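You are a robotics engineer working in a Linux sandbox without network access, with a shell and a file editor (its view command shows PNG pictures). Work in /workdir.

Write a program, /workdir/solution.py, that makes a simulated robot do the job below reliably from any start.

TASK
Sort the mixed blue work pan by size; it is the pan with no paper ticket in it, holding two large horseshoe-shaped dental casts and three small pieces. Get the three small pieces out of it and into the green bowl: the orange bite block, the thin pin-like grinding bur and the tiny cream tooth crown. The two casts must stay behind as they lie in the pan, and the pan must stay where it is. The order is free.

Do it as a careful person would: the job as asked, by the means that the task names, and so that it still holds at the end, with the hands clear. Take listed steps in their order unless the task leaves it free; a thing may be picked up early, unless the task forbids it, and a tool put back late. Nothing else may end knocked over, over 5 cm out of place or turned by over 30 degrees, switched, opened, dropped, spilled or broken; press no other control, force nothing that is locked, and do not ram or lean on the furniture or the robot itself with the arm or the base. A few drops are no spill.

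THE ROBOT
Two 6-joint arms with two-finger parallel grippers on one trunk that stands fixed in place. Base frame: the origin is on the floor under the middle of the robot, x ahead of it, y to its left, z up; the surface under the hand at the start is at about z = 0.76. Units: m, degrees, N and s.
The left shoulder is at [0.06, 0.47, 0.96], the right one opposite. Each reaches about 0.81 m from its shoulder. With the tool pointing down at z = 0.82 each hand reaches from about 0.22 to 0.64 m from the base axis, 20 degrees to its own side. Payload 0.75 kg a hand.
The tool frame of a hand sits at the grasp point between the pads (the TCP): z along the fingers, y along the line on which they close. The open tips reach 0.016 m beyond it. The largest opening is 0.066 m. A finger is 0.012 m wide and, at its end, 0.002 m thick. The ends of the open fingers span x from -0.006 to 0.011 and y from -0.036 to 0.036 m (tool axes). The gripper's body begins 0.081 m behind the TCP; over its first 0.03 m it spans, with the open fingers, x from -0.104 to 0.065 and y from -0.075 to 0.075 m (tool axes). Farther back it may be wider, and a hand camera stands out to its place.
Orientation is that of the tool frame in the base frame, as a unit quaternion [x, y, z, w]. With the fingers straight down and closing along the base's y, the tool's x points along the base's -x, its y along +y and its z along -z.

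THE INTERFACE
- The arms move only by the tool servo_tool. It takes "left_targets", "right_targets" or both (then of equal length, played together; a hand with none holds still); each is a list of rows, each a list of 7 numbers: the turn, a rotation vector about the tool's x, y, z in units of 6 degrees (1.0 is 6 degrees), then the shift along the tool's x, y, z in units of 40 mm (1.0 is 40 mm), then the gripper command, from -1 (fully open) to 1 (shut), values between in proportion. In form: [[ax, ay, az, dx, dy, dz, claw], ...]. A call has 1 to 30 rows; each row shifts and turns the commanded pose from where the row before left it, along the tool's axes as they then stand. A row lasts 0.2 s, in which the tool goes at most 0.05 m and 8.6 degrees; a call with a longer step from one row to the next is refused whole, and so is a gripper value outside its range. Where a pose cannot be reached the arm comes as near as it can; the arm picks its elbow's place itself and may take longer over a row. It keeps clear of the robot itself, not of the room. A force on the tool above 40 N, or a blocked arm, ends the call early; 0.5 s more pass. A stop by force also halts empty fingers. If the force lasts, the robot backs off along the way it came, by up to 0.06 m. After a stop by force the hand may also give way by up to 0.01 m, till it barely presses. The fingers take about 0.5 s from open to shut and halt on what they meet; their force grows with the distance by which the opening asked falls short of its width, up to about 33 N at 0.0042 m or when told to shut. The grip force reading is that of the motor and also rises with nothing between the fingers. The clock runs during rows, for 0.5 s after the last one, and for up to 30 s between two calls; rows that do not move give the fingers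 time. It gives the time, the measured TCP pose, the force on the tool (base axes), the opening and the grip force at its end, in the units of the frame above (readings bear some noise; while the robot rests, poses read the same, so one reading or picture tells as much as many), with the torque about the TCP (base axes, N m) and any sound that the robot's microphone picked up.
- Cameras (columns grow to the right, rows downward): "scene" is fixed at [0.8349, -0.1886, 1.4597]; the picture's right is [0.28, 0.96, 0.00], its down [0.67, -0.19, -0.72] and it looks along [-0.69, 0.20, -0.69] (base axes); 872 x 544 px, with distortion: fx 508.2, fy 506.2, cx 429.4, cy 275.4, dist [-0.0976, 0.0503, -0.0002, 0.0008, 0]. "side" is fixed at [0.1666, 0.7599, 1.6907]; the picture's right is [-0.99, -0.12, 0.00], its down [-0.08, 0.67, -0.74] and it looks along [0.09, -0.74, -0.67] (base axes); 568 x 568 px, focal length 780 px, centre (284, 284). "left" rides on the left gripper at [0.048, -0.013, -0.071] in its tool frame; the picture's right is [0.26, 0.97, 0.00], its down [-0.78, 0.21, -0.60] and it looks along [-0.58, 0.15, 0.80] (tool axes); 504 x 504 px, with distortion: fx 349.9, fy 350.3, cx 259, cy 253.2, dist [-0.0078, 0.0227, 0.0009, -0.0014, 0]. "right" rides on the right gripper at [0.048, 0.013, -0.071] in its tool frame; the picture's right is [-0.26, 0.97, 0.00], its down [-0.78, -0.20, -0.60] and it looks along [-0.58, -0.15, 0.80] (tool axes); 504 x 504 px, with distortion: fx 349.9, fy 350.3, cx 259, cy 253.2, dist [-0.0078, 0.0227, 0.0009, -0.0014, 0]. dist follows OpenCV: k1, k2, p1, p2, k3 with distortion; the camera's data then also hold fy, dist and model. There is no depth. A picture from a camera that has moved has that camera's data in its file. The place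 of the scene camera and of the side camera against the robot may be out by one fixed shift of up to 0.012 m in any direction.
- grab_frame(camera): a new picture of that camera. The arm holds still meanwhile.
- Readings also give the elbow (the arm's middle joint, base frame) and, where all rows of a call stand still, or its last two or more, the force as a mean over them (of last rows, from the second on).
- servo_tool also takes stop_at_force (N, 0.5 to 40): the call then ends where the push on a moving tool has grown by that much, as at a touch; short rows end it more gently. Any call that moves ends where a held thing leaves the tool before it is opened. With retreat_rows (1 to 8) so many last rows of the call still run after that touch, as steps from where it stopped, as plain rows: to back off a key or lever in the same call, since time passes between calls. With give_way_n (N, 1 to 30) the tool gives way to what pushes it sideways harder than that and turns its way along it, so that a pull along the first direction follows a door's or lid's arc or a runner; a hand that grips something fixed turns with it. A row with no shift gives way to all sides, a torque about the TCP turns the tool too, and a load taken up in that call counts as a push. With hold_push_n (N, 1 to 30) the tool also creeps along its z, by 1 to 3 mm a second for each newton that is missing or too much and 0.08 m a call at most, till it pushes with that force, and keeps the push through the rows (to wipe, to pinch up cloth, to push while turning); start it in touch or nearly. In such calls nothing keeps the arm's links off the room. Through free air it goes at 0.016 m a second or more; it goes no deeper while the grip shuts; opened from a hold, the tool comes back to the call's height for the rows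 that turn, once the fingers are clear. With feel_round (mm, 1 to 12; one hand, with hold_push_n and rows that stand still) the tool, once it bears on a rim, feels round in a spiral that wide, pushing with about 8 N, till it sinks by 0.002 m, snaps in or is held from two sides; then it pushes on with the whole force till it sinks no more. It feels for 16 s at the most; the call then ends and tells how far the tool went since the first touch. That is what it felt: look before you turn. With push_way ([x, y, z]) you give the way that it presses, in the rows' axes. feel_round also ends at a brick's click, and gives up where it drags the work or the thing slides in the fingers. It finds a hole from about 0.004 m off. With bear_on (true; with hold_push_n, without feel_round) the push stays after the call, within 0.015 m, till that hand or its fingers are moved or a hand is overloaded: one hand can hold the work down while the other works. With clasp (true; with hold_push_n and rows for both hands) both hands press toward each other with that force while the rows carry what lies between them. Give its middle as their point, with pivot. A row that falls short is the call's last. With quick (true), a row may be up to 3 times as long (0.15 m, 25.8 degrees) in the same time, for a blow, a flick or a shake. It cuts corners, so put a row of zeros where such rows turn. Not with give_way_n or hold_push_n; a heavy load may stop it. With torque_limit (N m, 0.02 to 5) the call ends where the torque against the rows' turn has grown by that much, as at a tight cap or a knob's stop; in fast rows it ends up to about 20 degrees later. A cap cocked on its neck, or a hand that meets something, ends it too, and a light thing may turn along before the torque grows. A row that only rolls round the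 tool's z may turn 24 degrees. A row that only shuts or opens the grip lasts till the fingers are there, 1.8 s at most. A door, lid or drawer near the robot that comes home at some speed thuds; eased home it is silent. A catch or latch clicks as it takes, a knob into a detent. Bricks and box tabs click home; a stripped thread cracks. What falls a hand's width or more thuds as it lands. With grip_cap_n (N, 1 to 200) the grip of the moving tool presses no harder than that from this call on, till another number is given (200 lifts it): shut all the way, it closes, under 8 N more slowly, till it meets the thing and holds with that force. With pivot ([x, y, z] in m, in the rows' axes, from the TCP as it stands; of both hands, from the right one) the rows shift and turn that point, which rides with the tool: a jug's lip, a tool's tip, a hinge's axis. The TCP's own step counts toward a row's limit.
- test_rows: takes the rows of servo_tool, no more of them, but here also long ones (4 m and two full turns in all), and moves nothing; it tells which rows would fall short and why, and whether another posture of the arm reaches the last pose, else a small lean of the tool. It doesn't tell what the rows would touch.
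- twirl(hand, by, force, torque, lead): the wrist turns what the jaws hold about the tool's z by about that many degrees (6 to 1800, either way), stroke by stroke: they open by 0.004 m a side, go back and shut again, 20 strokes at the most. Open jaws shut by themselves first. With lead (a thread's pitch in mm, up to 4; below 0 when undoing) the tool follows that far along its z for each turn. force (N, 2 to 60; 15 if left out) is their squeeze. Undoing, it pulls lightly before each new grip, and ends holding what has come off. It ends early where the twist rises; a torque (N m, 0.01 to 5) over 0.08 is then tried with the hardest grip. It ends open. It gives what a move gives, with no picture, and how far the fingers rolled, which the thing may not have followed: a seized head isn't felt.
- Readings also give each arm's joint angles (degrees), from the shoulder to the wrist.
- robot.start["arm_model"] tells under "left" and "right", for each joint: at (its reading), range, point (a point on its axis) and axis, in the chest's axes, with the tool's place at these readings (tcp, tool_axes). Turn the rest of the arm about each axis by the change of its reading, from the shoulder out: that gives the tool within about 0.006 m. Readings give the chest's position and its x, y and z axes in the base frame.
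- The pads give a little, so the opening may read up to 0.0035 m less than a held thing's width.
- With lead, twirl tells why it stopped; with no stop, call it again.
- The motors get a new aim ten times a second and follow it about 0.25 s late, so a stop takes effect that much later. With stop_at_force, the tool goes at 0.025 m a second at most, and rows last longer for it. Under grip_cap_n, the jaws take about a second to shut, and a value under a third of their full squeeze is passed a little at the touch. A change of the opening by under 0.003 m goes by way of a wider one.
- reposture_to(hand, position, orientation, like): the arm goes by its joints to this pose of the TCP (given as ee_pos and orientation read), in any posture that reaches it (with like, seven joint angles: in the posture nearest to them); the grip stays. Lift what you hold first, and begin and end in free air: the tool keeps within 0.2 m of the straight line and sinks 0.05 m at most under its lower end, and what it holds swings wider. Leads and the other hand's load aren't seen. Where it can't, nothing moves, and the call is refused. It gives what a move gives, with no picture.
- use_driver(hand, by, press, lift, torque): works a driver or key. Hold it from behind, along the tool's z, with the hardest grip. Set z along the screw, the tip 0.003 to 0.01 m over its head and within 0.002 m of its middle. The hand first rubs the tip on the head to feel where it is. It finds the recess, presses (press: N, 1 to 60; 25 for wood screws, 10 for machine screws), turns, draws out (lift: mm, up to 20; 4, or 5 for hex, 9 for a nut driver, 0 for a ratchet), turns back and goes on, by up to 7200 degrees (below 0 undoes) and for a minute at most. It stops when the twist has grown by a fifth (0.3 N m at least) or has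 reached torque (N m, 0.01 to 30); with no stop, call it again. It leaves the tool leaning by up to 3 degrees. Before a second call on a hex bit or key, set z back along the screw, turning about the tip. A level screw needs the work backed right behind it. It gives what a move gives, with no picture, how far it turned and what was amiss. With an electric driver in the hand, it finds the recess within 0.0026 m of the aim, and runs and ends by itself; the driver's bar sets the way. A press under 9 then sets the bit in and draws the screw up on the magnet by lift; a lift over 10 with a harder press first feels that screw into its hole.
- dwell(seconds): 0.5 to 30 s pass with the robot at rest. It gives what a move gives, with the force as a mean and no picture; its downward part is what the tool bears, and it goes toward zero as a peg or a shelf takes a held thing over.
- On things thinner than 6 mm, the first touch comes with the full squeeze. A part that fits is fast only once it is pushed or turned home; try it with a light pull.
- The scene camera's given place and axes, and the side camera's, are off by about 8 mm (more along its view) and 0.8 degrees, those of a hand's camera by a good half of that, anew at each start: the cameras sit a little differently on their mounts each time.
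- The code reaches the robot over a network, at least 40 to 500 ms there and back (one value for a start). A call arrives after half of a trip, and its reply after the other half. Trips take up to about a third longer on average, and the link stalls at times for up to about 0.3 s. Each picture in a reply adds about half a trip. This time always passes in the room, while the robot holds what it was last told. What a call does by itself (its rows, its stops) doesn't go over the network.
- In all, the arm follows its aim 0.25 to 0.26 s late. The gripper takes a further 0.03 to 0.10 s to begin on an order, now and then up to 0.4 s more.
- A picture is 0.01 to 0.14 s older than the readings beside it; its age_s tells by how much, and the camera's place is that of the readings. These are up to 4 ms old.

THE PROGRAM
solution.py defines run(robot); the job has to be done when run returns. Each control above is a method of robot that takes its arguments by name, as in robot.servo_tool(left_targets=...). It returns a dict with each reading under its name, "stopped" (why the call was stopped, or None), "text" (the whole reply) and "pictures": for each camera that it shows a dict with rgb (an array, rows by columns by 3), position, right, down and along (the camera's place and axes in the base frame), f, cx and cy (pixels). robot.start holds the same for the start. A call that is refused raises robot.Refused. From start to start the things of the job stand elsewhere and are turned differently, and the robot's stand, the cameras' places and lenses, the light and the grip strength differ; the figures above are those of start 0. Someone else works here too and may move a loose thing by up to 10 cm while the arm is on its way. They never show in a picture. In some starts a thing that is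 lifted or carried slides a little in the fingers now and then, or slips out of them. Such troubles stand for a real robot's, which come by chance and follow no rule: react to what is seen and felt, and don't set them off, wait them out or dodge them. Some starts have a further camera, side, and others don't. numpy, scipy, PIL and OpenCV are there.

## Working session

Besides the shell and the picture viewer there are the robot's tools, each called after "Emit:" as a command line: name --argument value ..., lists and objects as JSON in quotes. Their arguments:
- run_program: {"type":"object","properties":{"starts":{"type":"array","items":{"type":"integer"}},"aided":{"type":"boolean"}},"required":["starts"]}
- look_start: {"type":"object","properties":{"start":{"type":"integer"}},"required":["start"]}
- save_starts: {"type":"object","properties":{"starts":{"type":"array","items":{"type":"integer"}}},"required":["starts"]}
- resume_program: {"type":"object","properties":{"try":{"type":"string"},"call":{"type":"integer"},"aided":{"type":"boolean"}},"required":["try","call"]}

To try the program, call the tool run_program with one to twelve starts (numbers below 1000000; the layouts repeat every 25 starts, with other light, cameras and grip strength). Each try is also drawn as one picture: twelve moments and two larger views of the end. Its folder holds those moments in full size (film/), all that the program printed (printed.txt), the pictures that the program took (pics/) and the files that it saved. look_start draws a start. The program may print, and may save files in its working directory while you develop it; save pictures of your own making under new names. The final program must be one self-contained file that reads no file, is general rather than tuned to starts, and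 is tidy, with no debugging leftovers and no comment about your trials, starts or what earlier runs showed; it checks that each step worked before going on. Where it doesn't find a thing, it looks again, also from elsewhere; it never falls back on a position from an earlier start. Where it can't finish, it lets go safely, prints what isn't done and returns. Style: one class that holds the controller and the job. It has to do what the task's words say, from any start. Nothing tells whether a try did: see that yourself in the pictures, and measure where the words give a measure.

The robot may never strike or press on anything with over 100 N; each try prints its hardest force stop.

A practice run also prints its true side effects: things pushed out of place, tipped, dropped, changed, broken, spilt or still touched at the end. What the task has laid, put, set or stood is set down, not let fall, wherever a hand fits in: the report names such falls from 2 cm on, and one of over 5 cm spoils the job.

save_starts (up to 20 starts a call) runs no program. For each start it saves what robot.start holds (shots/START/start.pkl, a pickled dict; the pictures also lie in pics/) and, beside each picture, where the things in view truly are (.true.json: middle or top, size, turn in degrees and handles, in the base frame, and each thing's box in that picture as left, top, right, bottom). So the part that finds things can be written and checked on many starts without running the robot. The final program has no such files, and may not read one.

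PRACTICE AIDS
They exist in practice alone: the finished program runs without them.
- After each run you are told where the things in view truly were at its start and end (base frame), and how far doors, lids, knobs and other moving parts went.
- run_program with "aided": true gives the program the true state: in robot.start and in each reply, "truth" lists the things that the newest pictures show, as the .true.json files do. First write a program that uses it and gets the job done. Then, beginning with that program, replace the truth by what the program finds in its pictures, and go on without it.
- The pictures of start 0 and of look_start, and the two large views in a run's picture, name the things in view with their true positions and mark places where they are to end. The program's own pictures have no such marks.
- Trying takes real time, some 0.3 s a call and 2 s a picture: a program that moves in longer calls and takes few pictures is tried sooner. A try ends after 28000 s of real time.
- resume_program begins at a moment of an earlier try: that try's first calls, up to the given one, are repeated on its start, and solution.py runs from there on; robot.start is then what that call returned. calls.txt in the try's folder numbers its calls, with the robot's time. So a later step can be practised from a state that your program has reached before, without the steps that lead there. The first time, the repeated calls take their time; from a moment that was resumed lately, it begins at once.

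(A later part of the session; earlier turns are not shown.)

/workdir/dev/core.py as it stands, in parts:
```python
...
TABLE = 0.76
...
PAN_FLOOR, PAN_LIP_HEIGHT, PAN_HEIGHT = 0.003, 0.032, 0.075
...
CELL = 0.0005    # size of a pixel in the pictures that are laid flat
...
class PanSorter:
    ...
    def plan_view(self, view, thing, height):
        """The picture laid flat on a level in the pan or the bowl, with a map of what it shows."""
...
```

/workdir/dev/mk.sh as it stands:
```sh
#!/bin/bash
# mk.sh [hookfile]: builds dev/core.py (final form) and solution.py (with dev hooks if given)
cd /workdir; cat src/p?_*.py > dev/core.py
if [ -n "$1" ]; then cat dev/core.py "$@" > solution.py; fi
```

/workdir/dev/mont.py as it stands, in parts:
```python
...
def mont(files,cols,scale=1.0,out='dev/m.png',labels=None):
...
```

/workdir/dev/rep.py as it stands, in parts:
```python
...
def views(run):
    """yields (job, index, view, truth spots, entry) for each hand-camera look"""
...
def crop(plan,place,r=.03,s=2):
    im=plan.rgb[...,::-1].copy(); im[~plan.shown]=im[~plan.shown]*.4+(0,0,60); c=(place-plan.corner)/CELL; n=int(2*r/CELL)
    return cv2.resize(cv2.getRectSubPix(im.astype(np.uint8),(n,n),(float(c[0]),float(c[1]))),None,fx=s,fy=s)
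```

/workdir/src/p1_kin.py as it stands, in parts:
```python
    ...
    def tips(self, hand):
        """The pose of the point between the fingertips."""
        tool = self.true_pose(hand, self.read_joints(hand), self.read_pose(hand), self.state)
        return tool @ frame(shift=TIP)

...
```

```bash
cd /workdir; cat src/p5_job.py dev/hook.py dev/rep.py dev/ed.py dev/h2.py
```

```text
    # ---- The job ----

    def rise(self, hand):
        """Bring the tips up out of the pan or the bowl, if they are down in one."""
        tips = self.tips(hand)
        depth = TABLE + CARRY_HEIGHT - tips[2, 3]
        if depth < 0.012:
            return True
        x, y, z = apply(inv(self.frame_of("pan", self.state)), tips[:3, 3])
        if abs(x) > PAN_OUT or abs(y) > PAN_END:
            return self.go(hand, raised(tips, depth), step=0.015)
        gate = self.aloft(hand, self.gate(tips[:3, 3]), tips)
        return self.go(hand, raised(tips, max(0, HOVER + 0.01 - z)), gate, step=0.015)

    def park(self, hand):
        """Draw the hand back towards the robot, then down and to its own side."""
        self.rise(hand)
        tips = self.tips(hand)
        if hand == self.working_hand:
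            back = self.aloft(hand, self.over_bowl(CARRY_HEIGHT + 0.01), tips)
            self.working_hand = None
        else:
            back = frame(shift=(-0.04, 0, 0)) @ tips
        self.go(hand, back, placed(back, (*back[:2, 3], TABLE + PARK_HEIGHT)), step=0.03, within=0.015)
        rest = placed(DOWN, (0.21, 0.72 * self.arms[hand].shoulder[1], TABLE + PARK_HEIGHT))
        self.go(hand, *self.turning_to(hand, rest), step=0.035, within=0.015)

    def bring(self, hand):
        """Park the other hand, and bring this one over the bowl, where it finds its bearings."""
        if hand == self.working_hand:
            return
        if self.working_hand:
            self.park(self.working_hand)
        arm = self.arms[hand]
        if arm.empty is None:
            arm.empty = self.grip(hand, 0)
        arm.opening = FULL_OPENING
        self.working_hand = hand
        for _ in range(3):
            entry = self.aloft(hand, self.over_bowl(ENTRY_HEIGHT), self.facing_pan(hand))
            self.go(hand, *self.turning_to(hand, entry), step=0.03, within=0.008)
            self.look(hand)
            if norm(self.over_bowl(ENTRY_HEIGHT) - self.tips(hand)[:3, 3]) < 0.035:
                break

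    def fly_to(self, hand, position, like):
        self.rise(hand)
        return self.go(hand, *self.turning_to(hand, self.aloft(hand, position, like)), step=0.025, within=0.006)

    def search_pan(self, hand, name):
        """Look into the pan, from several sides if need be, until the piece is seen."""
        self.arms[hand].opening = FULL_OPENING
        for turn, shift in ((0, (0, 0, 0)), (0, (-0.035, -0.03, 0.01)), (-1.3, (0, 0, 0)),
                            (1.3, (0, -0.03, 0)), (0, (0.025, -0.07, 0))):
            position = self.gate(self.over_bowl(0)) + self.frame_of("pan", self.state)[:3, :3] @ shift
            self.fly_to(hand, position, frame((0, 0, turn)) @ self.facing_pan(hand))
            view = self.look(hand)
            self.map_casts(view)
            seen = [n for n in PIECES if n not in self.delivered and self.sight(view, n)]
            if name in seen:
                return True
        return False

    def still_holds(self, hand):
        """False if the fingers are meant to hold a piece and read as if shut on nothing."""
        arm = self.arms[hand]
        if not arm.holds:
            return True
        width, force = self.reading[hand + "_grip_width"], self.reading[hand + "_grip_force"]
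        if arm.holds == "bur":
            return width < 0.006 and (width - arm.empty[0]) / 0.0006 + (force - arm.empty[1]) / 7 > 0.8
        return 0.3 < width / PIECES[arm.holds].size[1] < 1.6

    def line_up(self, name, hand, like):
        """Bring the open fingers down to just over the piece, by sight; False if it is not there."""
        for height in (HOVER, PIECES[name].size[2] + 0.007):
            for _ in range(3):
                target = raised(self.grasp_pose(name, hand, like), height)
                if height == HOVER or norm(target[:2, 3] - self.tips(hand)[:2, 3]) > 0.007:
                    self.go(hand, target, step=0.015, within=0.005)
                elif self.lower(hand, target):
                    return False
                if not self.sight(self.look(hand), name):
                    return False
                off = norm(self.grasp_pose(name, hand, like)[:2, 3] - self.tips(hand)[:2, 3])
                if off < 0.007:
                    break
                if off > 0.02:
                    return False
        return off < 0.007

    def pick(self, name, hand):
        """Take the piece and lift it off the pan's floor; True if it is in the fingers."""
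        piece, arm = PIECES[name], self.arms[hand]
        grasp = self.plan_grasp(name, hand)
        if grasp.cost > 100 or grasp.room < -0.002:
            return False
        arm.opening = piece.opening
        self.fly_to(hand, self.gate(grasp.pose[:3, 3]), grasp.pose)
        if not self.line_up(name, hand, grasp.pose):
            return False

        target = self.grasp_pose(name, hand, grasp.pose)
        touched = self.lower(hand, target, 0.008 if name == "bur" else 0.0)
        if self.tips(hand)[2, 3] > target[2, 3] + 0.005 or (name == "bur" and not touched):
            return False
        self.grip(hand, 0, piece.force)
        self.loosen("pan", (0.002, 0.002, 0.01))

        tips, spot = self.tips(hand), self.spots[name]
        arm.holds = name
        box = np.array(list(product((-0.5, 0.5), (-0.5, 0.5), (0, 1)))) * piece.size
        lying = self.frame_of("pan", self.state) @ frame((0, 0, spot.angle), (*spot.place, PAN_FLOOR))
        arm.load = apply(inv(tips) @ lying, box)
        return self.still_holds(hand) and self.go(hand, raised(tips, HOVER), step=0.012, within=0.008)

    def put(self, name, hand):
        """Carry the held piece over to the bowl and set it down there; True if it was let go there."""
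        arm = self.arms[hand]
        like = self.tips(hand)
        way = (self.gate(like[:3, 3]), self.over_bowl(CARRY_HEIGHT))
        self.go(hand, *(self.aloft(hand, position, like) for position in way), within=0.008)
        target = None
        for _ in range(4):
            if not self.still_holds(hand):
                return False
            self.look(hand)
            target = self.release_pose(name, hand)
            above = raised(target, TABLE + CARRY_HEIGHT - target[2, 3])
            near = norm(above[:3, 3] - self.tips(hand)[:3, 3]) < 0.02
            self.go(hand, above)
            if near:
                break
        if not self.go(hand, raised(target, 0.015), step=0.015, within=0.005) and not self.still_holds(hand):
            return False
        self.lower(hand, target)
        if not self.still_holds(hand):
            return False
        arm.holds = None
        self.grip(hand, self.reading[hand + "_grip_width"] + RELEASE_GAP + 0.002, PIECES[name].force)
        self.loosen("bowl", (0.002, 0.002))
        self.go(hand, raised(target, 0.025), step=0.008, within=0.008)
        return True

    def check_bowl(self, name, hand):
        """Look into the bowl from above; True if the piece is seen there."""
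        tips = self.tips(hand)
        self.arms[hand].opening = 0.03
        self.go(hand, raised(tips, TABLE + 0.07 - tips[2, 3]), step=0.015, within=0.008)
        view = self.look(hand)
        self.block_in_bowl = self.find_block(view, "bowl") or self.block_in_bowl
        return True

    def transfer(self, name):
        """One try at getting the piece from the pan into the bowl."""
        if name not in self.spots and not self.search_pan(self.working_hand, name):
            return False
        costs = {hand: self.plan_grasp(name, hand).cost + 4 * (hand != self.working_hand) for hand in HANDS}
        hand = min(costs, key=costs.get)
        if hand != self.working_hand:
            self.bring(hand)
            if not self.search_pan(hand, name):
                return False
        done = self.pick(name, hand) and self.put(name, hand)
        self.arms[hand].holds = None
        del self.spots[name]
        if not done:
            self.rise(hand)
        return done and self.check_bowl(name, hand)

    def sort(self):
        for hand in HANDS:
            self.park(hand)
        if not self.survey_bench(["pan", "bowl"]):
            return
        gate = placed(DOWN, self.gate(self.over_bowl(0)))
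        self.bring(min(HANDS, key=lambda hand: self.stretch(hand, gate)))
        for _, name in product(range(TRIES), PIECES):
            if name not in self.delivered and self.transfer(name):
                self.delivered.append(name)

    def run(self):
        try:
            self.sort()
        except self.robot.Refused as refusal:
            print("The robot refused a call:", refusal)
        if self.working_hand:
            self.park(self.working_hand)
        missing = [name for name in PIECES if name not in self.delivered]
        print("Not in the bowl: " + ", ".join(missing) if missing else "All three pieces are in the bowl.")


def run(robot):
    PanSorter(robot).run()


# ======== development hooks (not in the final program) ========
import pickle, time, traceback
USE_TRUTH = True
np.set_printoptions(precision=1, suppress=True, linewidth=200, floatmode='fixed', sign=' ')
class Spy:
    def __init__(s, r): s.r = r; s.start = r.start; s.Refused = r.Refused; s.log = []; s.truth = {}; s.job = None; s.note(r.start); s.lines = []
    def note(s, o):
        for t in o.get('truth') or []: s.truth[t['name']] = t
    def __getattr__(s, name):
        def call(**kw):
            o = getattr(s.r, name)(**kw); s.note(o); j = s.job
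            e = {k: v for k, v in o.items() if k != 'pictures'}
            if o.get('pictures'): e['pictures'] = {c: dict(p, rgb=cv2.imencode('.png', p['rgb'])[1]) for c, p in o['pictures'].items()}
            s.log.append(dict(call=name, kw=kw, o=e, stack=[f.name for f in traceback.extract_stack() if hasattr(PanSorter, f.name)], state=j.state.copy(), cov=j.covariance.copy(), holds={h: a.holds for h, a in j.arms.items()}, delivered=list(j.delivered)))
            if o.get('stopped'): j.say('STOP', o['stopped'][:160])
            if 'sound' in o.get('text', '').lower(): j.say('SOUND', [l for l in o['text'].split('\n') if 'sound' in l.lower()])
            return o
        return call
NAMES = {'bite block': 'bite block', 'bur': 'grinding bur', 'crown': 'porcelain crown'}
class Dev(PanSorter):
    def say(s, *a): s.robot.lines.append(f"{len(s.robot.log):3d} {s.reading['time_s']:5.1f} " + ' '.join(map(str, a)))
    def true_spot(s, name):
        T = s.robot.truth
        if NAMES[name] not in T or 'blue work pan' not in T: return None
        P = T['blue work pan']; Tp = frame((0, 0, np.radians(P['yaw'])), (*P['centre'][:2], TABLE)); t = T[NAMES[name]]
        return SimpleNamespace(place=apply(inv(Tp), t['centre'])[:2], angle=np.radians(t['yaw'] - P['yaw'] + (90 if name == 'bur' else 0)), whole=True, z=t['centre'][2])
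    def move(s, hand, *targets, **kw):
        r = super().move(hand, *targets, **kw); a = s.arms[hand]; t = s.tips(hand)
        s.say('  mv', hand[0], s.robot.log[-1]['stack'][-4:-1][0] if 0 else '/'.join(n for n in s.robot.log[-1]['stack'] if n not in ('run', 'sort', 'transfer', 'move', 'send')), 'z%.1f' % ((t[2, 3] - TABLE) * 1e3), 'err', (t[:3, 3] - targets[-1][:3, 3]) * 1e3, 'rot%.1f' % np.degrees(norm(turn_of(inv(t) @ targets[-1]))), 'F', np.round(s.reading[hand + '_ft_force']).astype(int), 'w', s.reading[hand + '_grip_width'])
        s.robot.log[-1].update(target=targets[-1], band=a.band.copy(), slack=a.slack.copy())
        return r
    def creep(s, hand, sideways, down, slack):
        t0 = s.tips(hand); r = super().creep(hand, sideways, down, slack); t = s.tips(hand)
        s.say('  cr', hand[0], 'z%.1f' % ((t[2, 3] - TABLE) * 1e3), 'ask', np.r_[sideways, -down] * 1e3, 'got', (t[:3, 3] - t0[:3, 3]) * 1e3, 'F', np.round(s.reading[hand + '_ft_force']).astype(int), 'w', s.reading[hand + '_grip_width'])
        return r
    def look(s, hand):
        v = super().look(hand); s.say('  look', {k: (int(a), b) for k, (a, b) in v.support.items()}); 
        [e for e in s.robot.log if e['kw'].get('camera') == hand][-1].update(after=s.state.copy(), reading={k: x for k, x in s.reading.items() if k != 'pictures'})
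        return v
    def sight(s, view, name):
        r = super().sight(view, name); t = s.true_spot(name)
        s.say('  sight', name, r, r and s.spots[name].place * 1e3, 'err', r and t and (s.spots[name].place - t.place) * 1e3)
        if USE_TRUTH and t and (not r or norm(s.spots[name].place - t.place) > .006) and abs(t.place[0]) < PAN_IN:
            s.say('TRUTH USED', name); s.spots[name] = t; r = True
        return r
    def plan_grasp(s, name, hand):
        g = super().plan_grasp(name, hand)
        if g.cost < 100: s.say('  plan', name, hand, Rotation.from_matrix(g.pose[:3, :3] @ DOWN[:3, :3]).as_euler('ZYX', degrees=True).round(), 'cost %.1f room %.0f st %.3f' % (g.cost, g.room * 1e3, s.stretch(hand, g.pose)))
        return g
def traced(name):
    def f(s, *a, **k):
        r = getattr(PanSorter, name)(s, *a, **k); s.say(name.upper(), *[x for x in a if isinstance(x, (str, float, list))], '->', r); return r
    setattr(Dev, name, f)
for _n in ('survey_bench', 'pick', 'put', 'check_bowl', 'search_pan', 'lower', 'grip', 'bring'): traced(_n)
def run(robot):
    spy = Spy(robot); job = Dev(spy); spy.job = job
    try: job.run()
    except Exception: print(traceback.format_exc()[-900:])
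    finally:
        open('trace.txt', 'w').write('\n'.join(spy.lines) + '\n')
        start = dict(robot.start, pictures={c: dict(p, rgb=cv2.imencode('.png', p['rgb'])[1]) for c, p in robot.start['pictures'].items()})
        pickle.dump(dict(start=start, log=spy.log), open('log.pkl', 'wb'))
        print('t', job.reading['time_s'], 'calls', len(spy.log), [l[10:50] for l in spy.lines if 'False' in l and l[10] != ' ' and 'LOWER' not in l or 'STOP' in l or 'TRUTH' in l or 'SOUND' in l][:8])
import pickle,sys,numpy as np,cv2,importlib
sys.path.insert(0,'/workdir/dev')
import core
from core import *
def dec(P): return {c:dict(p,rgb=cv2.imdecode(p['rgb'],1)) for c,p in P.items()}
def load(run):
    d=pickle.load(open(f'/workdir/runs/{run}/log.pkl','rb')); st=dict(d['start'],pictures=dec(d['start']['pictures']))
    return PanSorter(SimpleNamespace(start=st,Refused=RuntimeError)),d['log']
def joints_log(run):
    j,log=load(run); cmd={h:j.read_pose(h) for h in HANDS}; prev={h:j.read_joints(h) for h in HANDS}; pc=dict(prev); out=[]
    for i,e in enumerate(log):
        if e['call']!='servo_tool': continue
        h='left' if 'left_targets' in e['kw'] else 'right'; j.reading=e['o']; j.state=e['state']
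        for r in e['kw'][h+'_targets']: cmd[h]=cmd[h]@frame(np.radians(6*np.array(r[:3])),.04*np.array(r[3:6]))
        q0=j.read_joints(h); q=j.inverse(h,j.read_pose(h),q0); qc=j.inverse(h,cmd[h],q); J=j.forward(h,q)[1]
        tau=J.T@np.r_[e['o'][h+'_ft_force'],e['o'][h+'_wrist_torque']]
        out.append(dict(i=i+1,h=h,q=q,q0=q0,lag=qc-q,lag0=qc-q0,dq=q-prev[h],dc=qc-pc[h],tau=tau,J=J,stack=e['stack'],tips=j.tips(h),n=len(e['kw'][h+'_targets']),o=e['o'],e=e)); prev[h]=q; pc[h]=qc
    return out
NAMES = {'bite block': 'bite block', 'bur': 'grinding bur', 'crown': 'porcelain crown'}
def views(run):
    """yields (job, index, view, truth spots, entry) for each hand-camera look"""
    j,log=load(run); T={}
    for t in j.robot.start.get('truth') or []: T[t['name']]=t
    for i,e in enumerate(log):
        for t in e['o'].get('truth') or []: T[t['name']]=t
        if 'after' in e:
            h=e['kw']['camera']; j.reading=e['reading']; j.state=e['after']; j.covariance=e['cov']; j.delivered=e['delivered']; j.arms[h].holds=e['holds'][h]
            v=j.make_view(h,dec(e['o']['pictures'])[h]); S={}
            for thing,nm in (('pan','blue work pan'),('bowl','green mixing bowl')):
                if nm not in T: continue
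                P=T[nm]; Tp=frame((0,0,np.radians(P['yaw']) if thing=='pan' else 0),(*P['centre'][:2],TABLE))
                for n,m in NAMES.items():
                    if m in T:
                        p=apply(inv(Tp),T[m]['centre'])
                        if (thing=='pan' and abs(p[0])<PAN_IN and abs(p[1])<.165 and p[2]<.02) or (thing=='bowl' and norm(p[:2])<.05 and p[2]<.04):
                            S[thing,n]=SimpleNamespace(place=p[:2],z=p[2],angle=np.radians(T[m].get('yaw',0)-(P['yaw'] if thing=='pan' else 0)+(90 if n=='bur' else 0)))
            yield j,i+1,v,S,e
def crop(plan,place,r=.03,s=2):
    im=plan.rgb[...,::-1].copy(); im[~plan.shown]=im[~plan.shown]*.4+(0,0,60); c=(place-plan.corner)/CELL; n=int(2*r/CELL)
    return cv2.resize(cv2.getRectSubPix(im.astype(np.uint8),(n,n),(float(c[0]),float(c[1]))),None,fx=s,fy=s)
def sub(f,a,b,n=1):
    s=open(f).read(); assert s.count(a)>=1,('missing',a[:60]); assert n!=1 or s.count(a)==1,('multi',a[:60]); open(f,'w').write(s.replace(a,b))
def cut(f,a,b,new):
    """replace from marker a up to (not including) marker b (None = end)"""
    s=open(f).read(); i=s.index(a); j=len(s) if b is None else s.index(b,i+1); open(f,'w').write(s[:i]+new+s[j:])
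import pickle,sys,numpy as np
for run in sys.argv[1:]:
    d=pickle.load(open(f'/workdir/runs/{run}/log.pkl','rb')); last={}; out=[]
    for i,e in enumerate([dict(o=d['start'],stack=[],call='start',holds={})]+d['log']):
        for t in e['o'].get('truth') or []:
            n={'blue work pan':'pan','green mixing bowl':'bowl','bite block':'block','grinding bur':'bur','porcelain crown':'crown'}.get(t['name'])
            if n:
                c=np.array(t['centre']); p=last.get(n); held=[h for h in e['holds'].values() if h]
                if p is None or (held and n in held[0]): last[n]=c
                elif np.linalg.norm(c-p)>(.0015 if n in('pan','bowl') else .009):
                    out.append(f"{i} {'/'.join(x for x in e['stack'][3:] if x not in ('send','move','go'))} {n} {np.round((c-p)*1e3).astype(int)}"); last[n]=c
    print(run,out)
```

```bash
cd /workdir; cat dev/mont.py dev/viz.py | head -80; ls runs/010_start7; cat runs/010_start7/trace.txt | head -90
```

```text
import sys,cv2,numpy as np
def mont(files,cols,scale=1.0,out='dev/m.png',labels=None):
    ims=[cv2.imread(f) if isinstance(f,str) else f for f in files]
    ims=[cv2.resize(i,None,fx=scale,fy=scale,interpolation=cv2.INTER_AREA if scale<1 else cv2.INTER_CUBIC) for i in ims]
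    h=max(i.shape[0] for i in ims);w=max(i.shape[1] for i in ims)
    rows=(len(ims)+cols-1)//cols
    M=np.zeros((rows*h,cols*w,3),np.uint8)
    for k,i in enumerate(ims):
        r,c=divmod(k,cols);M[r*h:r*h+i.shape[0],c*w:c*w+i.shape[1]]=i
        if labels: cv2.putText(M,str(labels[k]),(c*w+4,r*h+16),0,0.5,(0,255,255),1)
    cv2.imwrite(out,M)
if __name__=='__main__':
    mont(sys.argv[4:],int(sys.argv[1]),float(sys.argv[2]),sys.argv[3],labels=[f.split('/')[-1] if 'shots' not in f else f.split('/')[1] for f in sys.argv[4:]])
from core import *
def overlay(j,v,gamma=.8):
    im=(255*(v.picture['rgb'][:,:,::-1]/255.)**gamma).astype(np.uint8).copy();free=j.unhidden(v)
    c=cv2.findContours((free<.5).astype(np.uint8),cv2.RETR_LIST,cv2.CHAIN_APPROX_SIMPLE)[0];cv2.drawContours(im,c,-1,(160,160,160),1)
    for e in j.pan_edges(v,j.state,free)+j.bowl_edges(v,j.state,free)+(j.finger_edges(v,j.state) if v.camera in HANDS else []):
        for u in e.pixels: cv2.circle(im,tuple(int(a+.5) for a in u),1,(0,0,255) if e.outline else (255,0,255),-1)
        if len(e.points):
            j.match(e,4)
            for u in e.pixels: cv2.circle(im,tuple(int(a+.5) for a in u),1,(0,255,255),-1)
    return im
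calls.txt
film
film.png
log.pkl
pics
printed.txt
solution.py
trace.txt
  1   2.3   mv l park/go z163.3 err [-0.8  0.4  3.3] rot0.6 F [ 3 -7  7] w 0.0661
  2   5.3   mv l park/go z165.5 err [ 1.1 -3.0  5.5] rot2.1 F [ 10 -10  -1] w 0.0661
  3   8.5   mv r park/go z159.4 err [ 0.9  0.2 -0.6] rot0.2 F [ 0  1  7] w 0.066
  4  10.1   mv r park/go z159.2 err [-3.3 -1.2 -0.8] rot0.4 F [-7 -7 -2] w 0.066
  6  10.1 SURVEY_BENCH ['pan', 'bowl'] -> True
  7  13.7 GRIP right -> (0.0, 25.5)
  8  16.1   mv r bring/go z138.5 err [-0.2 -1.3 -1.5] rot0.9 F [ -8 -11  -2] w 0.066
  9  16.1   look {'pan': (58, 64), 'bowl': (37, 38)}
  9  16.1 BRING right -> None
 10  19.0   mv r search_pan/fly_to/go z104.5 err [ 0.1 -1.2 -0.5] rot0.4 F [-12  -6   1] w 0.066
 11  19.0   look {'pan': (28, 29), 'bowl': (0, 0)}
 11  19.0   sight bur True [-11.0  55.8] err [ 1.7  0.6]
 11  19.0   sight crown True [ -0.4 100.5] err [-0.4  0.1]
 11  19.0   sight bite block True [ 1.0  1.0] err [-0.4  1.0]
 11  19.0 SEARCH_PAN right bur -> True
 11  19.0   plan bur right [-45.0   5.0   0.0] cost 0.6 room 16 st 0.678
 11  19.0   plan bur right [-45.0   5.0   0.0] cost 0.6 room 16 st 0.678
 12  22.5   mv r pick/fly_to/go z103.7 err [-0.8  0.0 -1.3] rot0.1 F [ 2  2  4] w 0.0137
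 13  24.5   mv r pick/line_up/go z43.8 err [ 0.4 -0.9  0.3] rot0.2 F [-11  -6   4] w 0.0137
 14  24.5   look {'pan': (2, 3), 'bowl': (0, 0)}
 14  24.5   sight bur True [-11.4  55.9] err [ 1.3  0.7]
 15  26.1   cr r z28.0 ask [ -0.3   0.3 -17.6] got [ -0.1   0.5 -16.8] F [-4 -2  4] w 0.0137
 16  27.1   cr r z21.3 ask [-0.2  0.0 -7.5] got [ 1.6  0.7 -6.7] F [ 4  1  7] w 0.0137
 17  28.0   cr r z16.1 ask [-1.4 -0.5 -3.5] got [-2.2 -0.6 -5.1] F [-4  0  4] w 0.0137
 18  29.1   cr r z15.7 ask [ 0.2 -0.1 -1.5] got [-0.1 -0.1 -0.4] F [-4 -1  4] w 0.0137
 19  30.0   cr r z13.1 ask [ 0.3 -0.0 -1.5] got [ 0.3 -0.8 -2.7] F [-1  0  5] w 0.0137
 19  30.0 LOWER right -> False
 20  30.0   look {'pan': (0, 0), 'bowl': (0, 0)}
 20  30.0   sight bur True [-12.1  56.1] err [ 0.6  0.9]
 21  31.4   cr r z9.0 ask [-0.2  1.0 -4.6] got [-0.1  0.6 -4.1] F [ 0  0  6] w 0.0137
 22  32.4   cr r z7.4 ask [-0.1  0.6 -2.1] got [-0.3  0.5 -1.6] F [ 1 -1  5] w 0.0137
 23  33.4   cr r z5.2 ask [ 0.1  0.2 -1.5] got [-0.3 -0.1 -2.2] F [-2  0  6] w 0.0137
 24  34.3   cr r z3.6 ask [ 0.3  0.3 -1.5] got [-0.2 -0.2 -1.6] F [-4 -2  6] w 0.0137
 25  35.3   cr r z2.4 ask [ 0.5  0.4 -1.5] got [ 1.2  0.6 -1.2] F [ 3 -1  6] w 0.0133
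 26  36.3   cr r z2.3 ask [-0.3  0.0 -1.5] got [ 0.0  0.1 -0.1] F [-1  0  9] w 0.0133
 27  37.2   cr r z2.2 ask [-0.0 -0.0 -1.5] got [ 0.1  0.1 -0.1] F [-5 -4 11] w 0.0132
 28  38.2   cr r z2.3 ask [ 0.0  0.0 -0.0] got [ 0.1 -0.0  0.1] F [-2 -2  6] w 0.0132
 28  38.2 LOWER right 0.008 -> True
 29  40.2 GRIP right -> (0.0001, 25.0)
 29  40.2 PICK bur right -> False
 30  43.0   mv r rise/go z105.6 err [ 0.3  0.6  0.6] rot0.4 F [13  7 -4] w 0.0001
 30  43.0   plan crown right [ 30.0   0.0   0.0] cost 0.0 room 22 st 0.749
 30  43.0   plan crown right [ 30.0   0.0   0.0] cost 0.0 room 22 st 0.749
 31  46.5   mv r pick/fly_to/go z106.9 err [-1.5 -1.3  1.9] rot0.5 F [14  7 -2] w 0.0249
 32  48.7   mv r pick/line_up/go z43.3 err [ 0.7 -0.4 -2.2] rot0.4 F [-9 -6  4] w 0.0249
 33  48.7   look {'pan': (8, 9), 'bowl': (0, 0)}
 33  48.7   sight crown False False err False
 33  48.7 TRUTH USED crown
 34  50.6   cr r z33.5 ask [  0.0   0.8 -11.6] got [  1.0   1.2 -10.4] F [-1 -1  4] w 0.0249
 35  51.6   cr r z26.0 ask [-0.7 -0.1 -5.4] got [-0.5 -0.3 -7.5] F [-8 -5  3] w 0.0249
 36  52.6   cr r z25.6 ask [-0.3  0.1 -1.5] got [-0.2 -0.1 -0.4] F [-3 -2  4] w 0.0249
 37  53.5   cr r z25.1 ask [-0.2  0.2 -1.5] got [-0.4  0.2 -0.5] F [-1  0  4] w 0.0249
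 38  54.5   cr r z24.1 ask [ 0.0  0.0 -1.5] got [-0.3 -0.2 -1.0] F [ 0  0  6] w 0.0249
 39  55.5   cr r z22.2 ask [ 0.3  0.2 -1.5] got [-0.0  0.3 -1.9] F [ 0  0  5] w 0.0249
 39  55.5 LOWER right -> False
 40  55.5   look {'pan': (0, 0), 'bowl': (0, 0)}
 40  55.5   sight crown True [   3.2  102.5] err [ 3.2 -0.7]
 41  57.1   cr r z15.0 ask [ 1.5 -2.0 -8.9] got [ 2.2 -1.6 -7.3] F [-2 -2  5] w 0.0249
 42  58.1   cr r z11.3 ask [ 0.0 -0.9 -4.5] got [ 0.4 -0.0 -3.6] F [-1  0  5] w 0.0249
 43  59.1   cr r z7.5 ask [-0.3 -0.8 -2.3] got [-0.2 -1.9 -3.8] F [-4 -3  4] w 0.0249
 44  60.0   cr r z5.1 ask [-0.1  0.5 -1.5] got [-1.2  0.1 -2.5] F [-7 -4  3] w 0.0249
 44  60.0 LOWER right 0.0 -> False
 45  62.8 GRIP right -> (0.0091, 15.8)
 46  64.6   mv r pick/go z45.0 err [ 0.6 -0.2  1.0] rot0.2 F [ 1  0 -8] w 0.0091
 46  64.6 PICK crown right -> True
 47  68.4   mv r put/go z105.8 err [ 0.2 -0.6  0.8] rot0.6 F [-3 -6  0] w 0.0091
 48  68.4   look {'pan': (2, 3), 'bowl': (16, 16)}
 49  70.9   mv r put/go z106.2 err [ 0.5 -0.2  1.2] rot0.4 F [ -8 -10  -2] w 0.0091
 50  73.1   mv r put/go z21.5 err [-1.0 -0.1 -0.1] rot0.6 F [ 0  3  5] w 0.0091
 51  74.0   cr r z14.7 ask [ 0.7  0.1 -7.7] got [-0.6 -0.7 -6.8] F [-3 -4  5] w 0.0091
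 52  75.0   cr r z10.2 ask [ 1.1  0.6 -3.7] got [ 2.1  0.4 -4.5] F [-2 -3  6] w 0.0091
 53  76.0   cr r z9.2 ask [-0.4  0.3 -1.5] got [-0.1  0.4 -1.0] F [-1 -2  5] w 0.0091
 54  76.9   cr r z8.0 ask [-0.3  0.0 -1.5] got [-0.4 -0.4 -1.2] F [-3 -4  4] w 0.0091
 55  77.9   cr r z5.5 ask [-0.1  0.3 -1.4] got [-0.3  0.2 -2.5] F [-4 -6  6] w 0.0091
 55  77.9 LOWER right -> False
 56  79.2 GRIP right 0.0211 -> (0.0211, 0.2)
 57  81.0   mv r put/go z34.4 err [-0.6 -0.4  2.8] rot0.6 F [ -1  -1 -10] w 0.0211
 57  81.0 PUT crown right -> True
 58  82.6   mv r check_bowl/go z71.8 err [-0.2  0.1  1.8] rot0.3 F [ 0 -2 -9] w 0.03
 59  82.6   look {'pan': (0, 0), 'bowl': (13, 13)}
 59  82.6 CHECK_BOWL crown right -> True
 59  82.6   plan bite block right [ 45.0   0.0   0.0] cost 0.0 room 19 st 0.592
 59  82.6   plan bite block right [ 45.0   0.0   0.0] cost 0.0 room 19 st 0.592
 60  84.9   mv r pick/fly_to/rise/go z104.8 err [-0.7 -0.1 -0.2] rot0.1 F [-2 -1 -8] w 0.046
 61  87.1   mv r pick/fly_to/go z106.1 err [ 0.5 -0.3  1.1] rot0.4 F [13  7 -2] w 0.046
 62  88.9   mv r pick/line_up/go z47.0 err [ 1.1 -1.4  0.5] rot0.4 F [ 3  2  5] w 0.046
 63  88.9   look {'pan': (0, 0), 'bowl': (0, 0)}
 63  88.9   sight bite block True [ 2.2 -1.2] err [ 1.5 -1.9]
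 64  90.3   cr r z35.4 ask [ -1.2  -0.8 -11.8] got [ -2.7  -0.2 -11.7] F [-7 -2  5] w 0.046
 65  91.3   cr r z30.6 ask [ 0.7 -0.6 -4.7] got [ 0.4 -0.6 -4.8] F [-6 -3  4] w 0.046
```

View /workdir/start0/pics/000_scene.png

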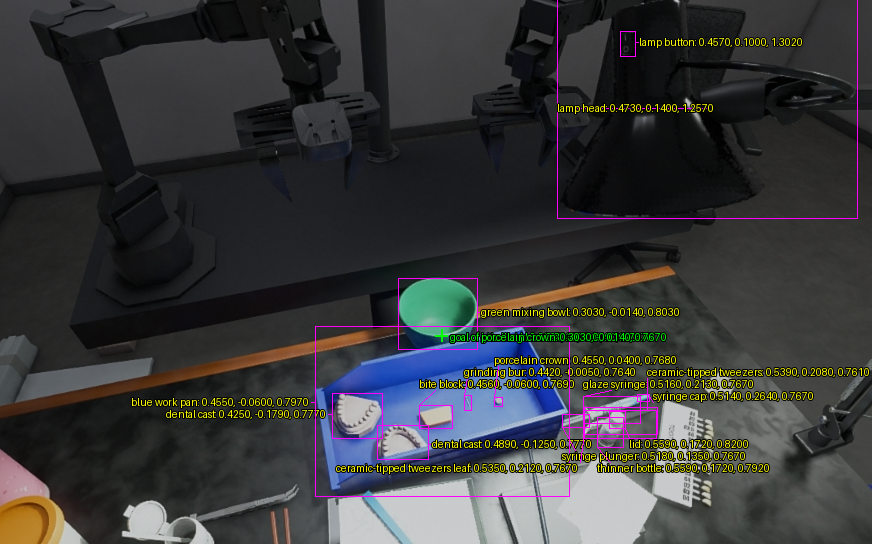

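```bash
cd /workdir; export OMP_NUM_THREADS=1; dev/mk.sh; cat > dev/d1.py <<'E'
import sys; sys.path.insert(0,'dev')
from rep import *
from mont import mont
import glob,os
runs=[os.path.basename(r) for r in sorted(glob.glob('runs/*')) if os.path.exists(r+'/log.pkl') and os.path.basename(r)[:3]>='005']
ims=[];labs=[]
for run in runs:
    try:
        for j,i,v,S,e in views(run):
            if ('pan','bur') in S and not e['holds'][v.camera]:
                plan=j.plan_view(v,'pan',PAN_FLOOR+.0018); s=S['pan','bur']; c=((s.place-plan.corner)/CELL).astype(int)
                if plan.shown[c[1],c[0]] :
                    ims.append(crop(plan,s.place,.025,1.5)); labs.append(f"{run[1:3]}s{run[9:]}#{i} z{(j.tips(v.camera)[2,3]-TABLE)*1e3:.0f}")
    except Exception as ex: print(run,ex)
print(len(ims))
mont(ims[:70],10,1,'dev/m1.png',labs)
mont(ims[70:],10,1,'dev/m2.png',labs[70:])
E
python dev/d1.py
```

```text
65Traceback (most recent call last):
  File "/workdir/dev/d1.py", line 17, in <module>
    mont(ims[70:],10,1,'dev/m2.png',labs[70:])
    ~~~~^^^^^^^^^^^^^^^^^^^^^^^^^^^^^^^^^^^^^^
  File "/workdir/dev/mont.py", line 5, in mont
    h=max(i.shape[0] for i in ims);w=max(i.shape[1] for i in ims)
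ValueError: max() iterable argument is empty
```

View /workdir/dev/m1.png

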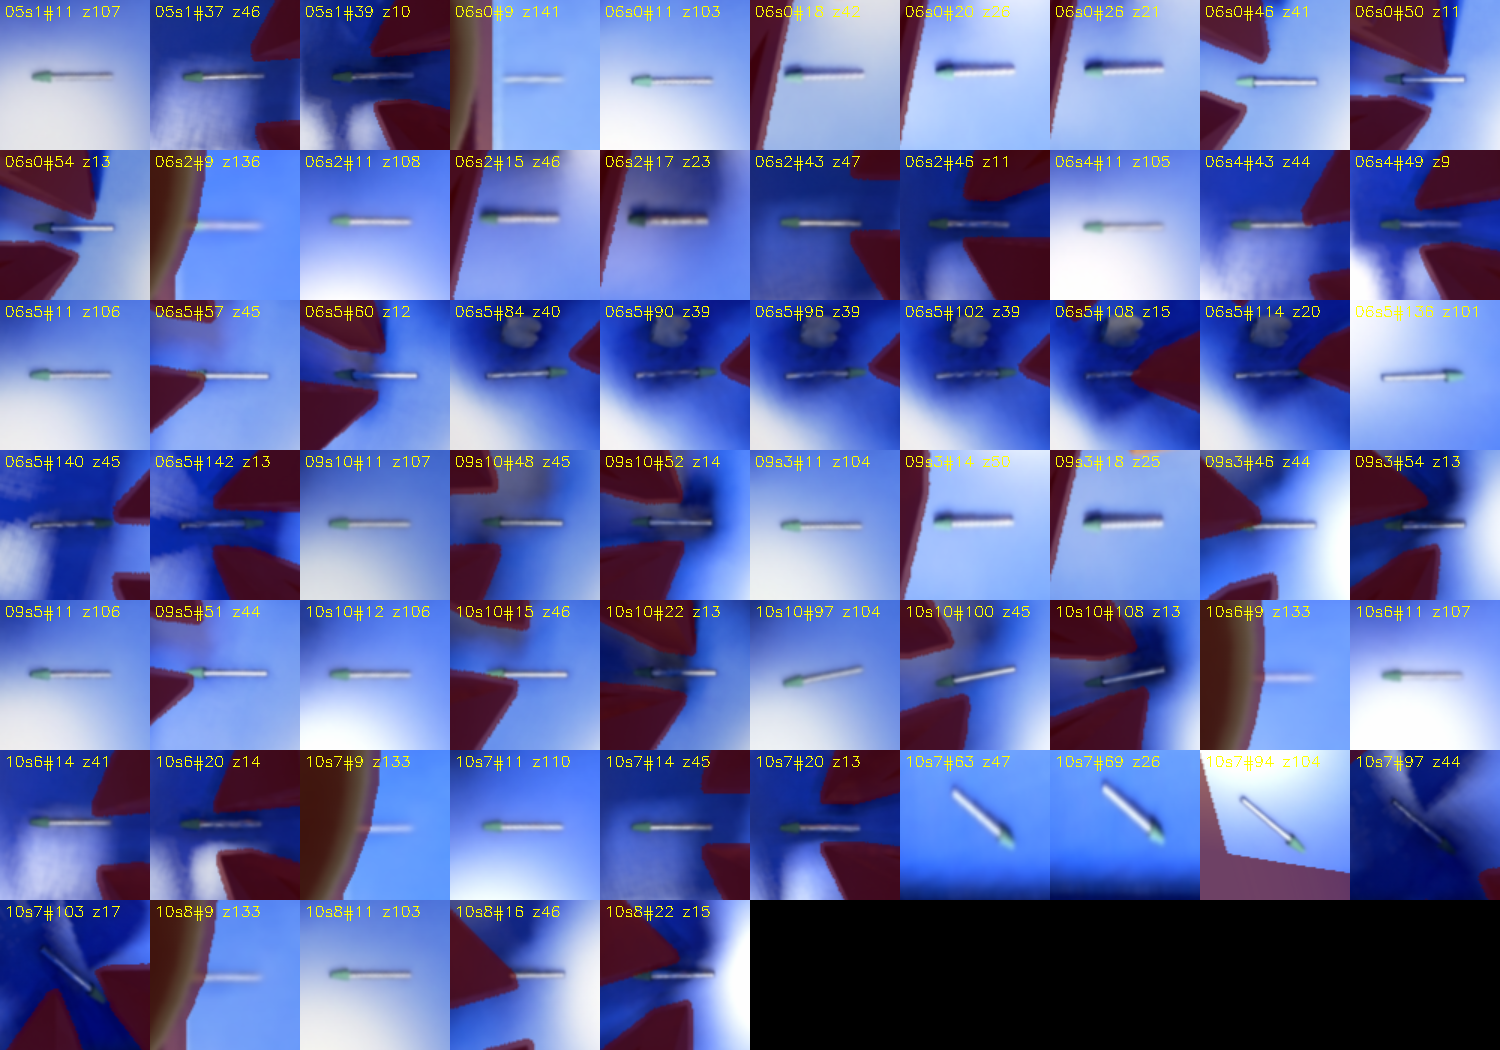

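```bash
cd /workdir; export OMP_NUM_THREADS=1; cat > dev/d1.py <<'E'
import sys; sys.path.insert(0,'dev')
from rep import *
from mont import mont
import glob,os
runs=[os.path.basename(r) for r in sorted(glob.glob('runs/*')) if os.path.exists(r+'/log.pkl') and os.path.basename(r)[:3]>='005']
A={'crown':[], 'bite block':[], 'bowl':[]}
for run in runs:
        for j,i,v,S,e in views(run):
            lab=f"{run[1:3]}s{run[9:]}#{i} z{(j.tips(v.camera)[2,3]-TABLE)*1e3:.0f}"
            for n,z,r,sc in (('crown',.005,.025,1.0),('bite block',.011,.04,.75)):
              if ('pan',n) in S and not e['holds'][v.camera]:
                plan=j.plan_view(v,'pan',PAN_FLOOR+z); s=S['pan',n]; c=((s.place-plan.corner)/CELL).astype(int)
                if plan.shown[c[1],c[0]] : A[n].append((crop(plan,s.place,r,sc),lab))
            if 'check_bowl' in e['stack']: A['bowl'].append((cv2.resize(v.picture['rgb'][...,::-1],None,fx=.4,fy=.4),lab+' '+''.join(n[1][1] for n in S if n[0]=='bowl')))
for k,(n,cols) in enumerate((('crown',13),('bite block',12),('bowl',7))):
    print(n,len(A[n])); mont([a for a,b in A[n]],cols,1,f'dev/m{k+1}.png',[b[2:10] if k<2 else b for a,b in A[n]])
E
python dev/d1.py
```

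```text
crown 88
bite block 74
bowl 33
```

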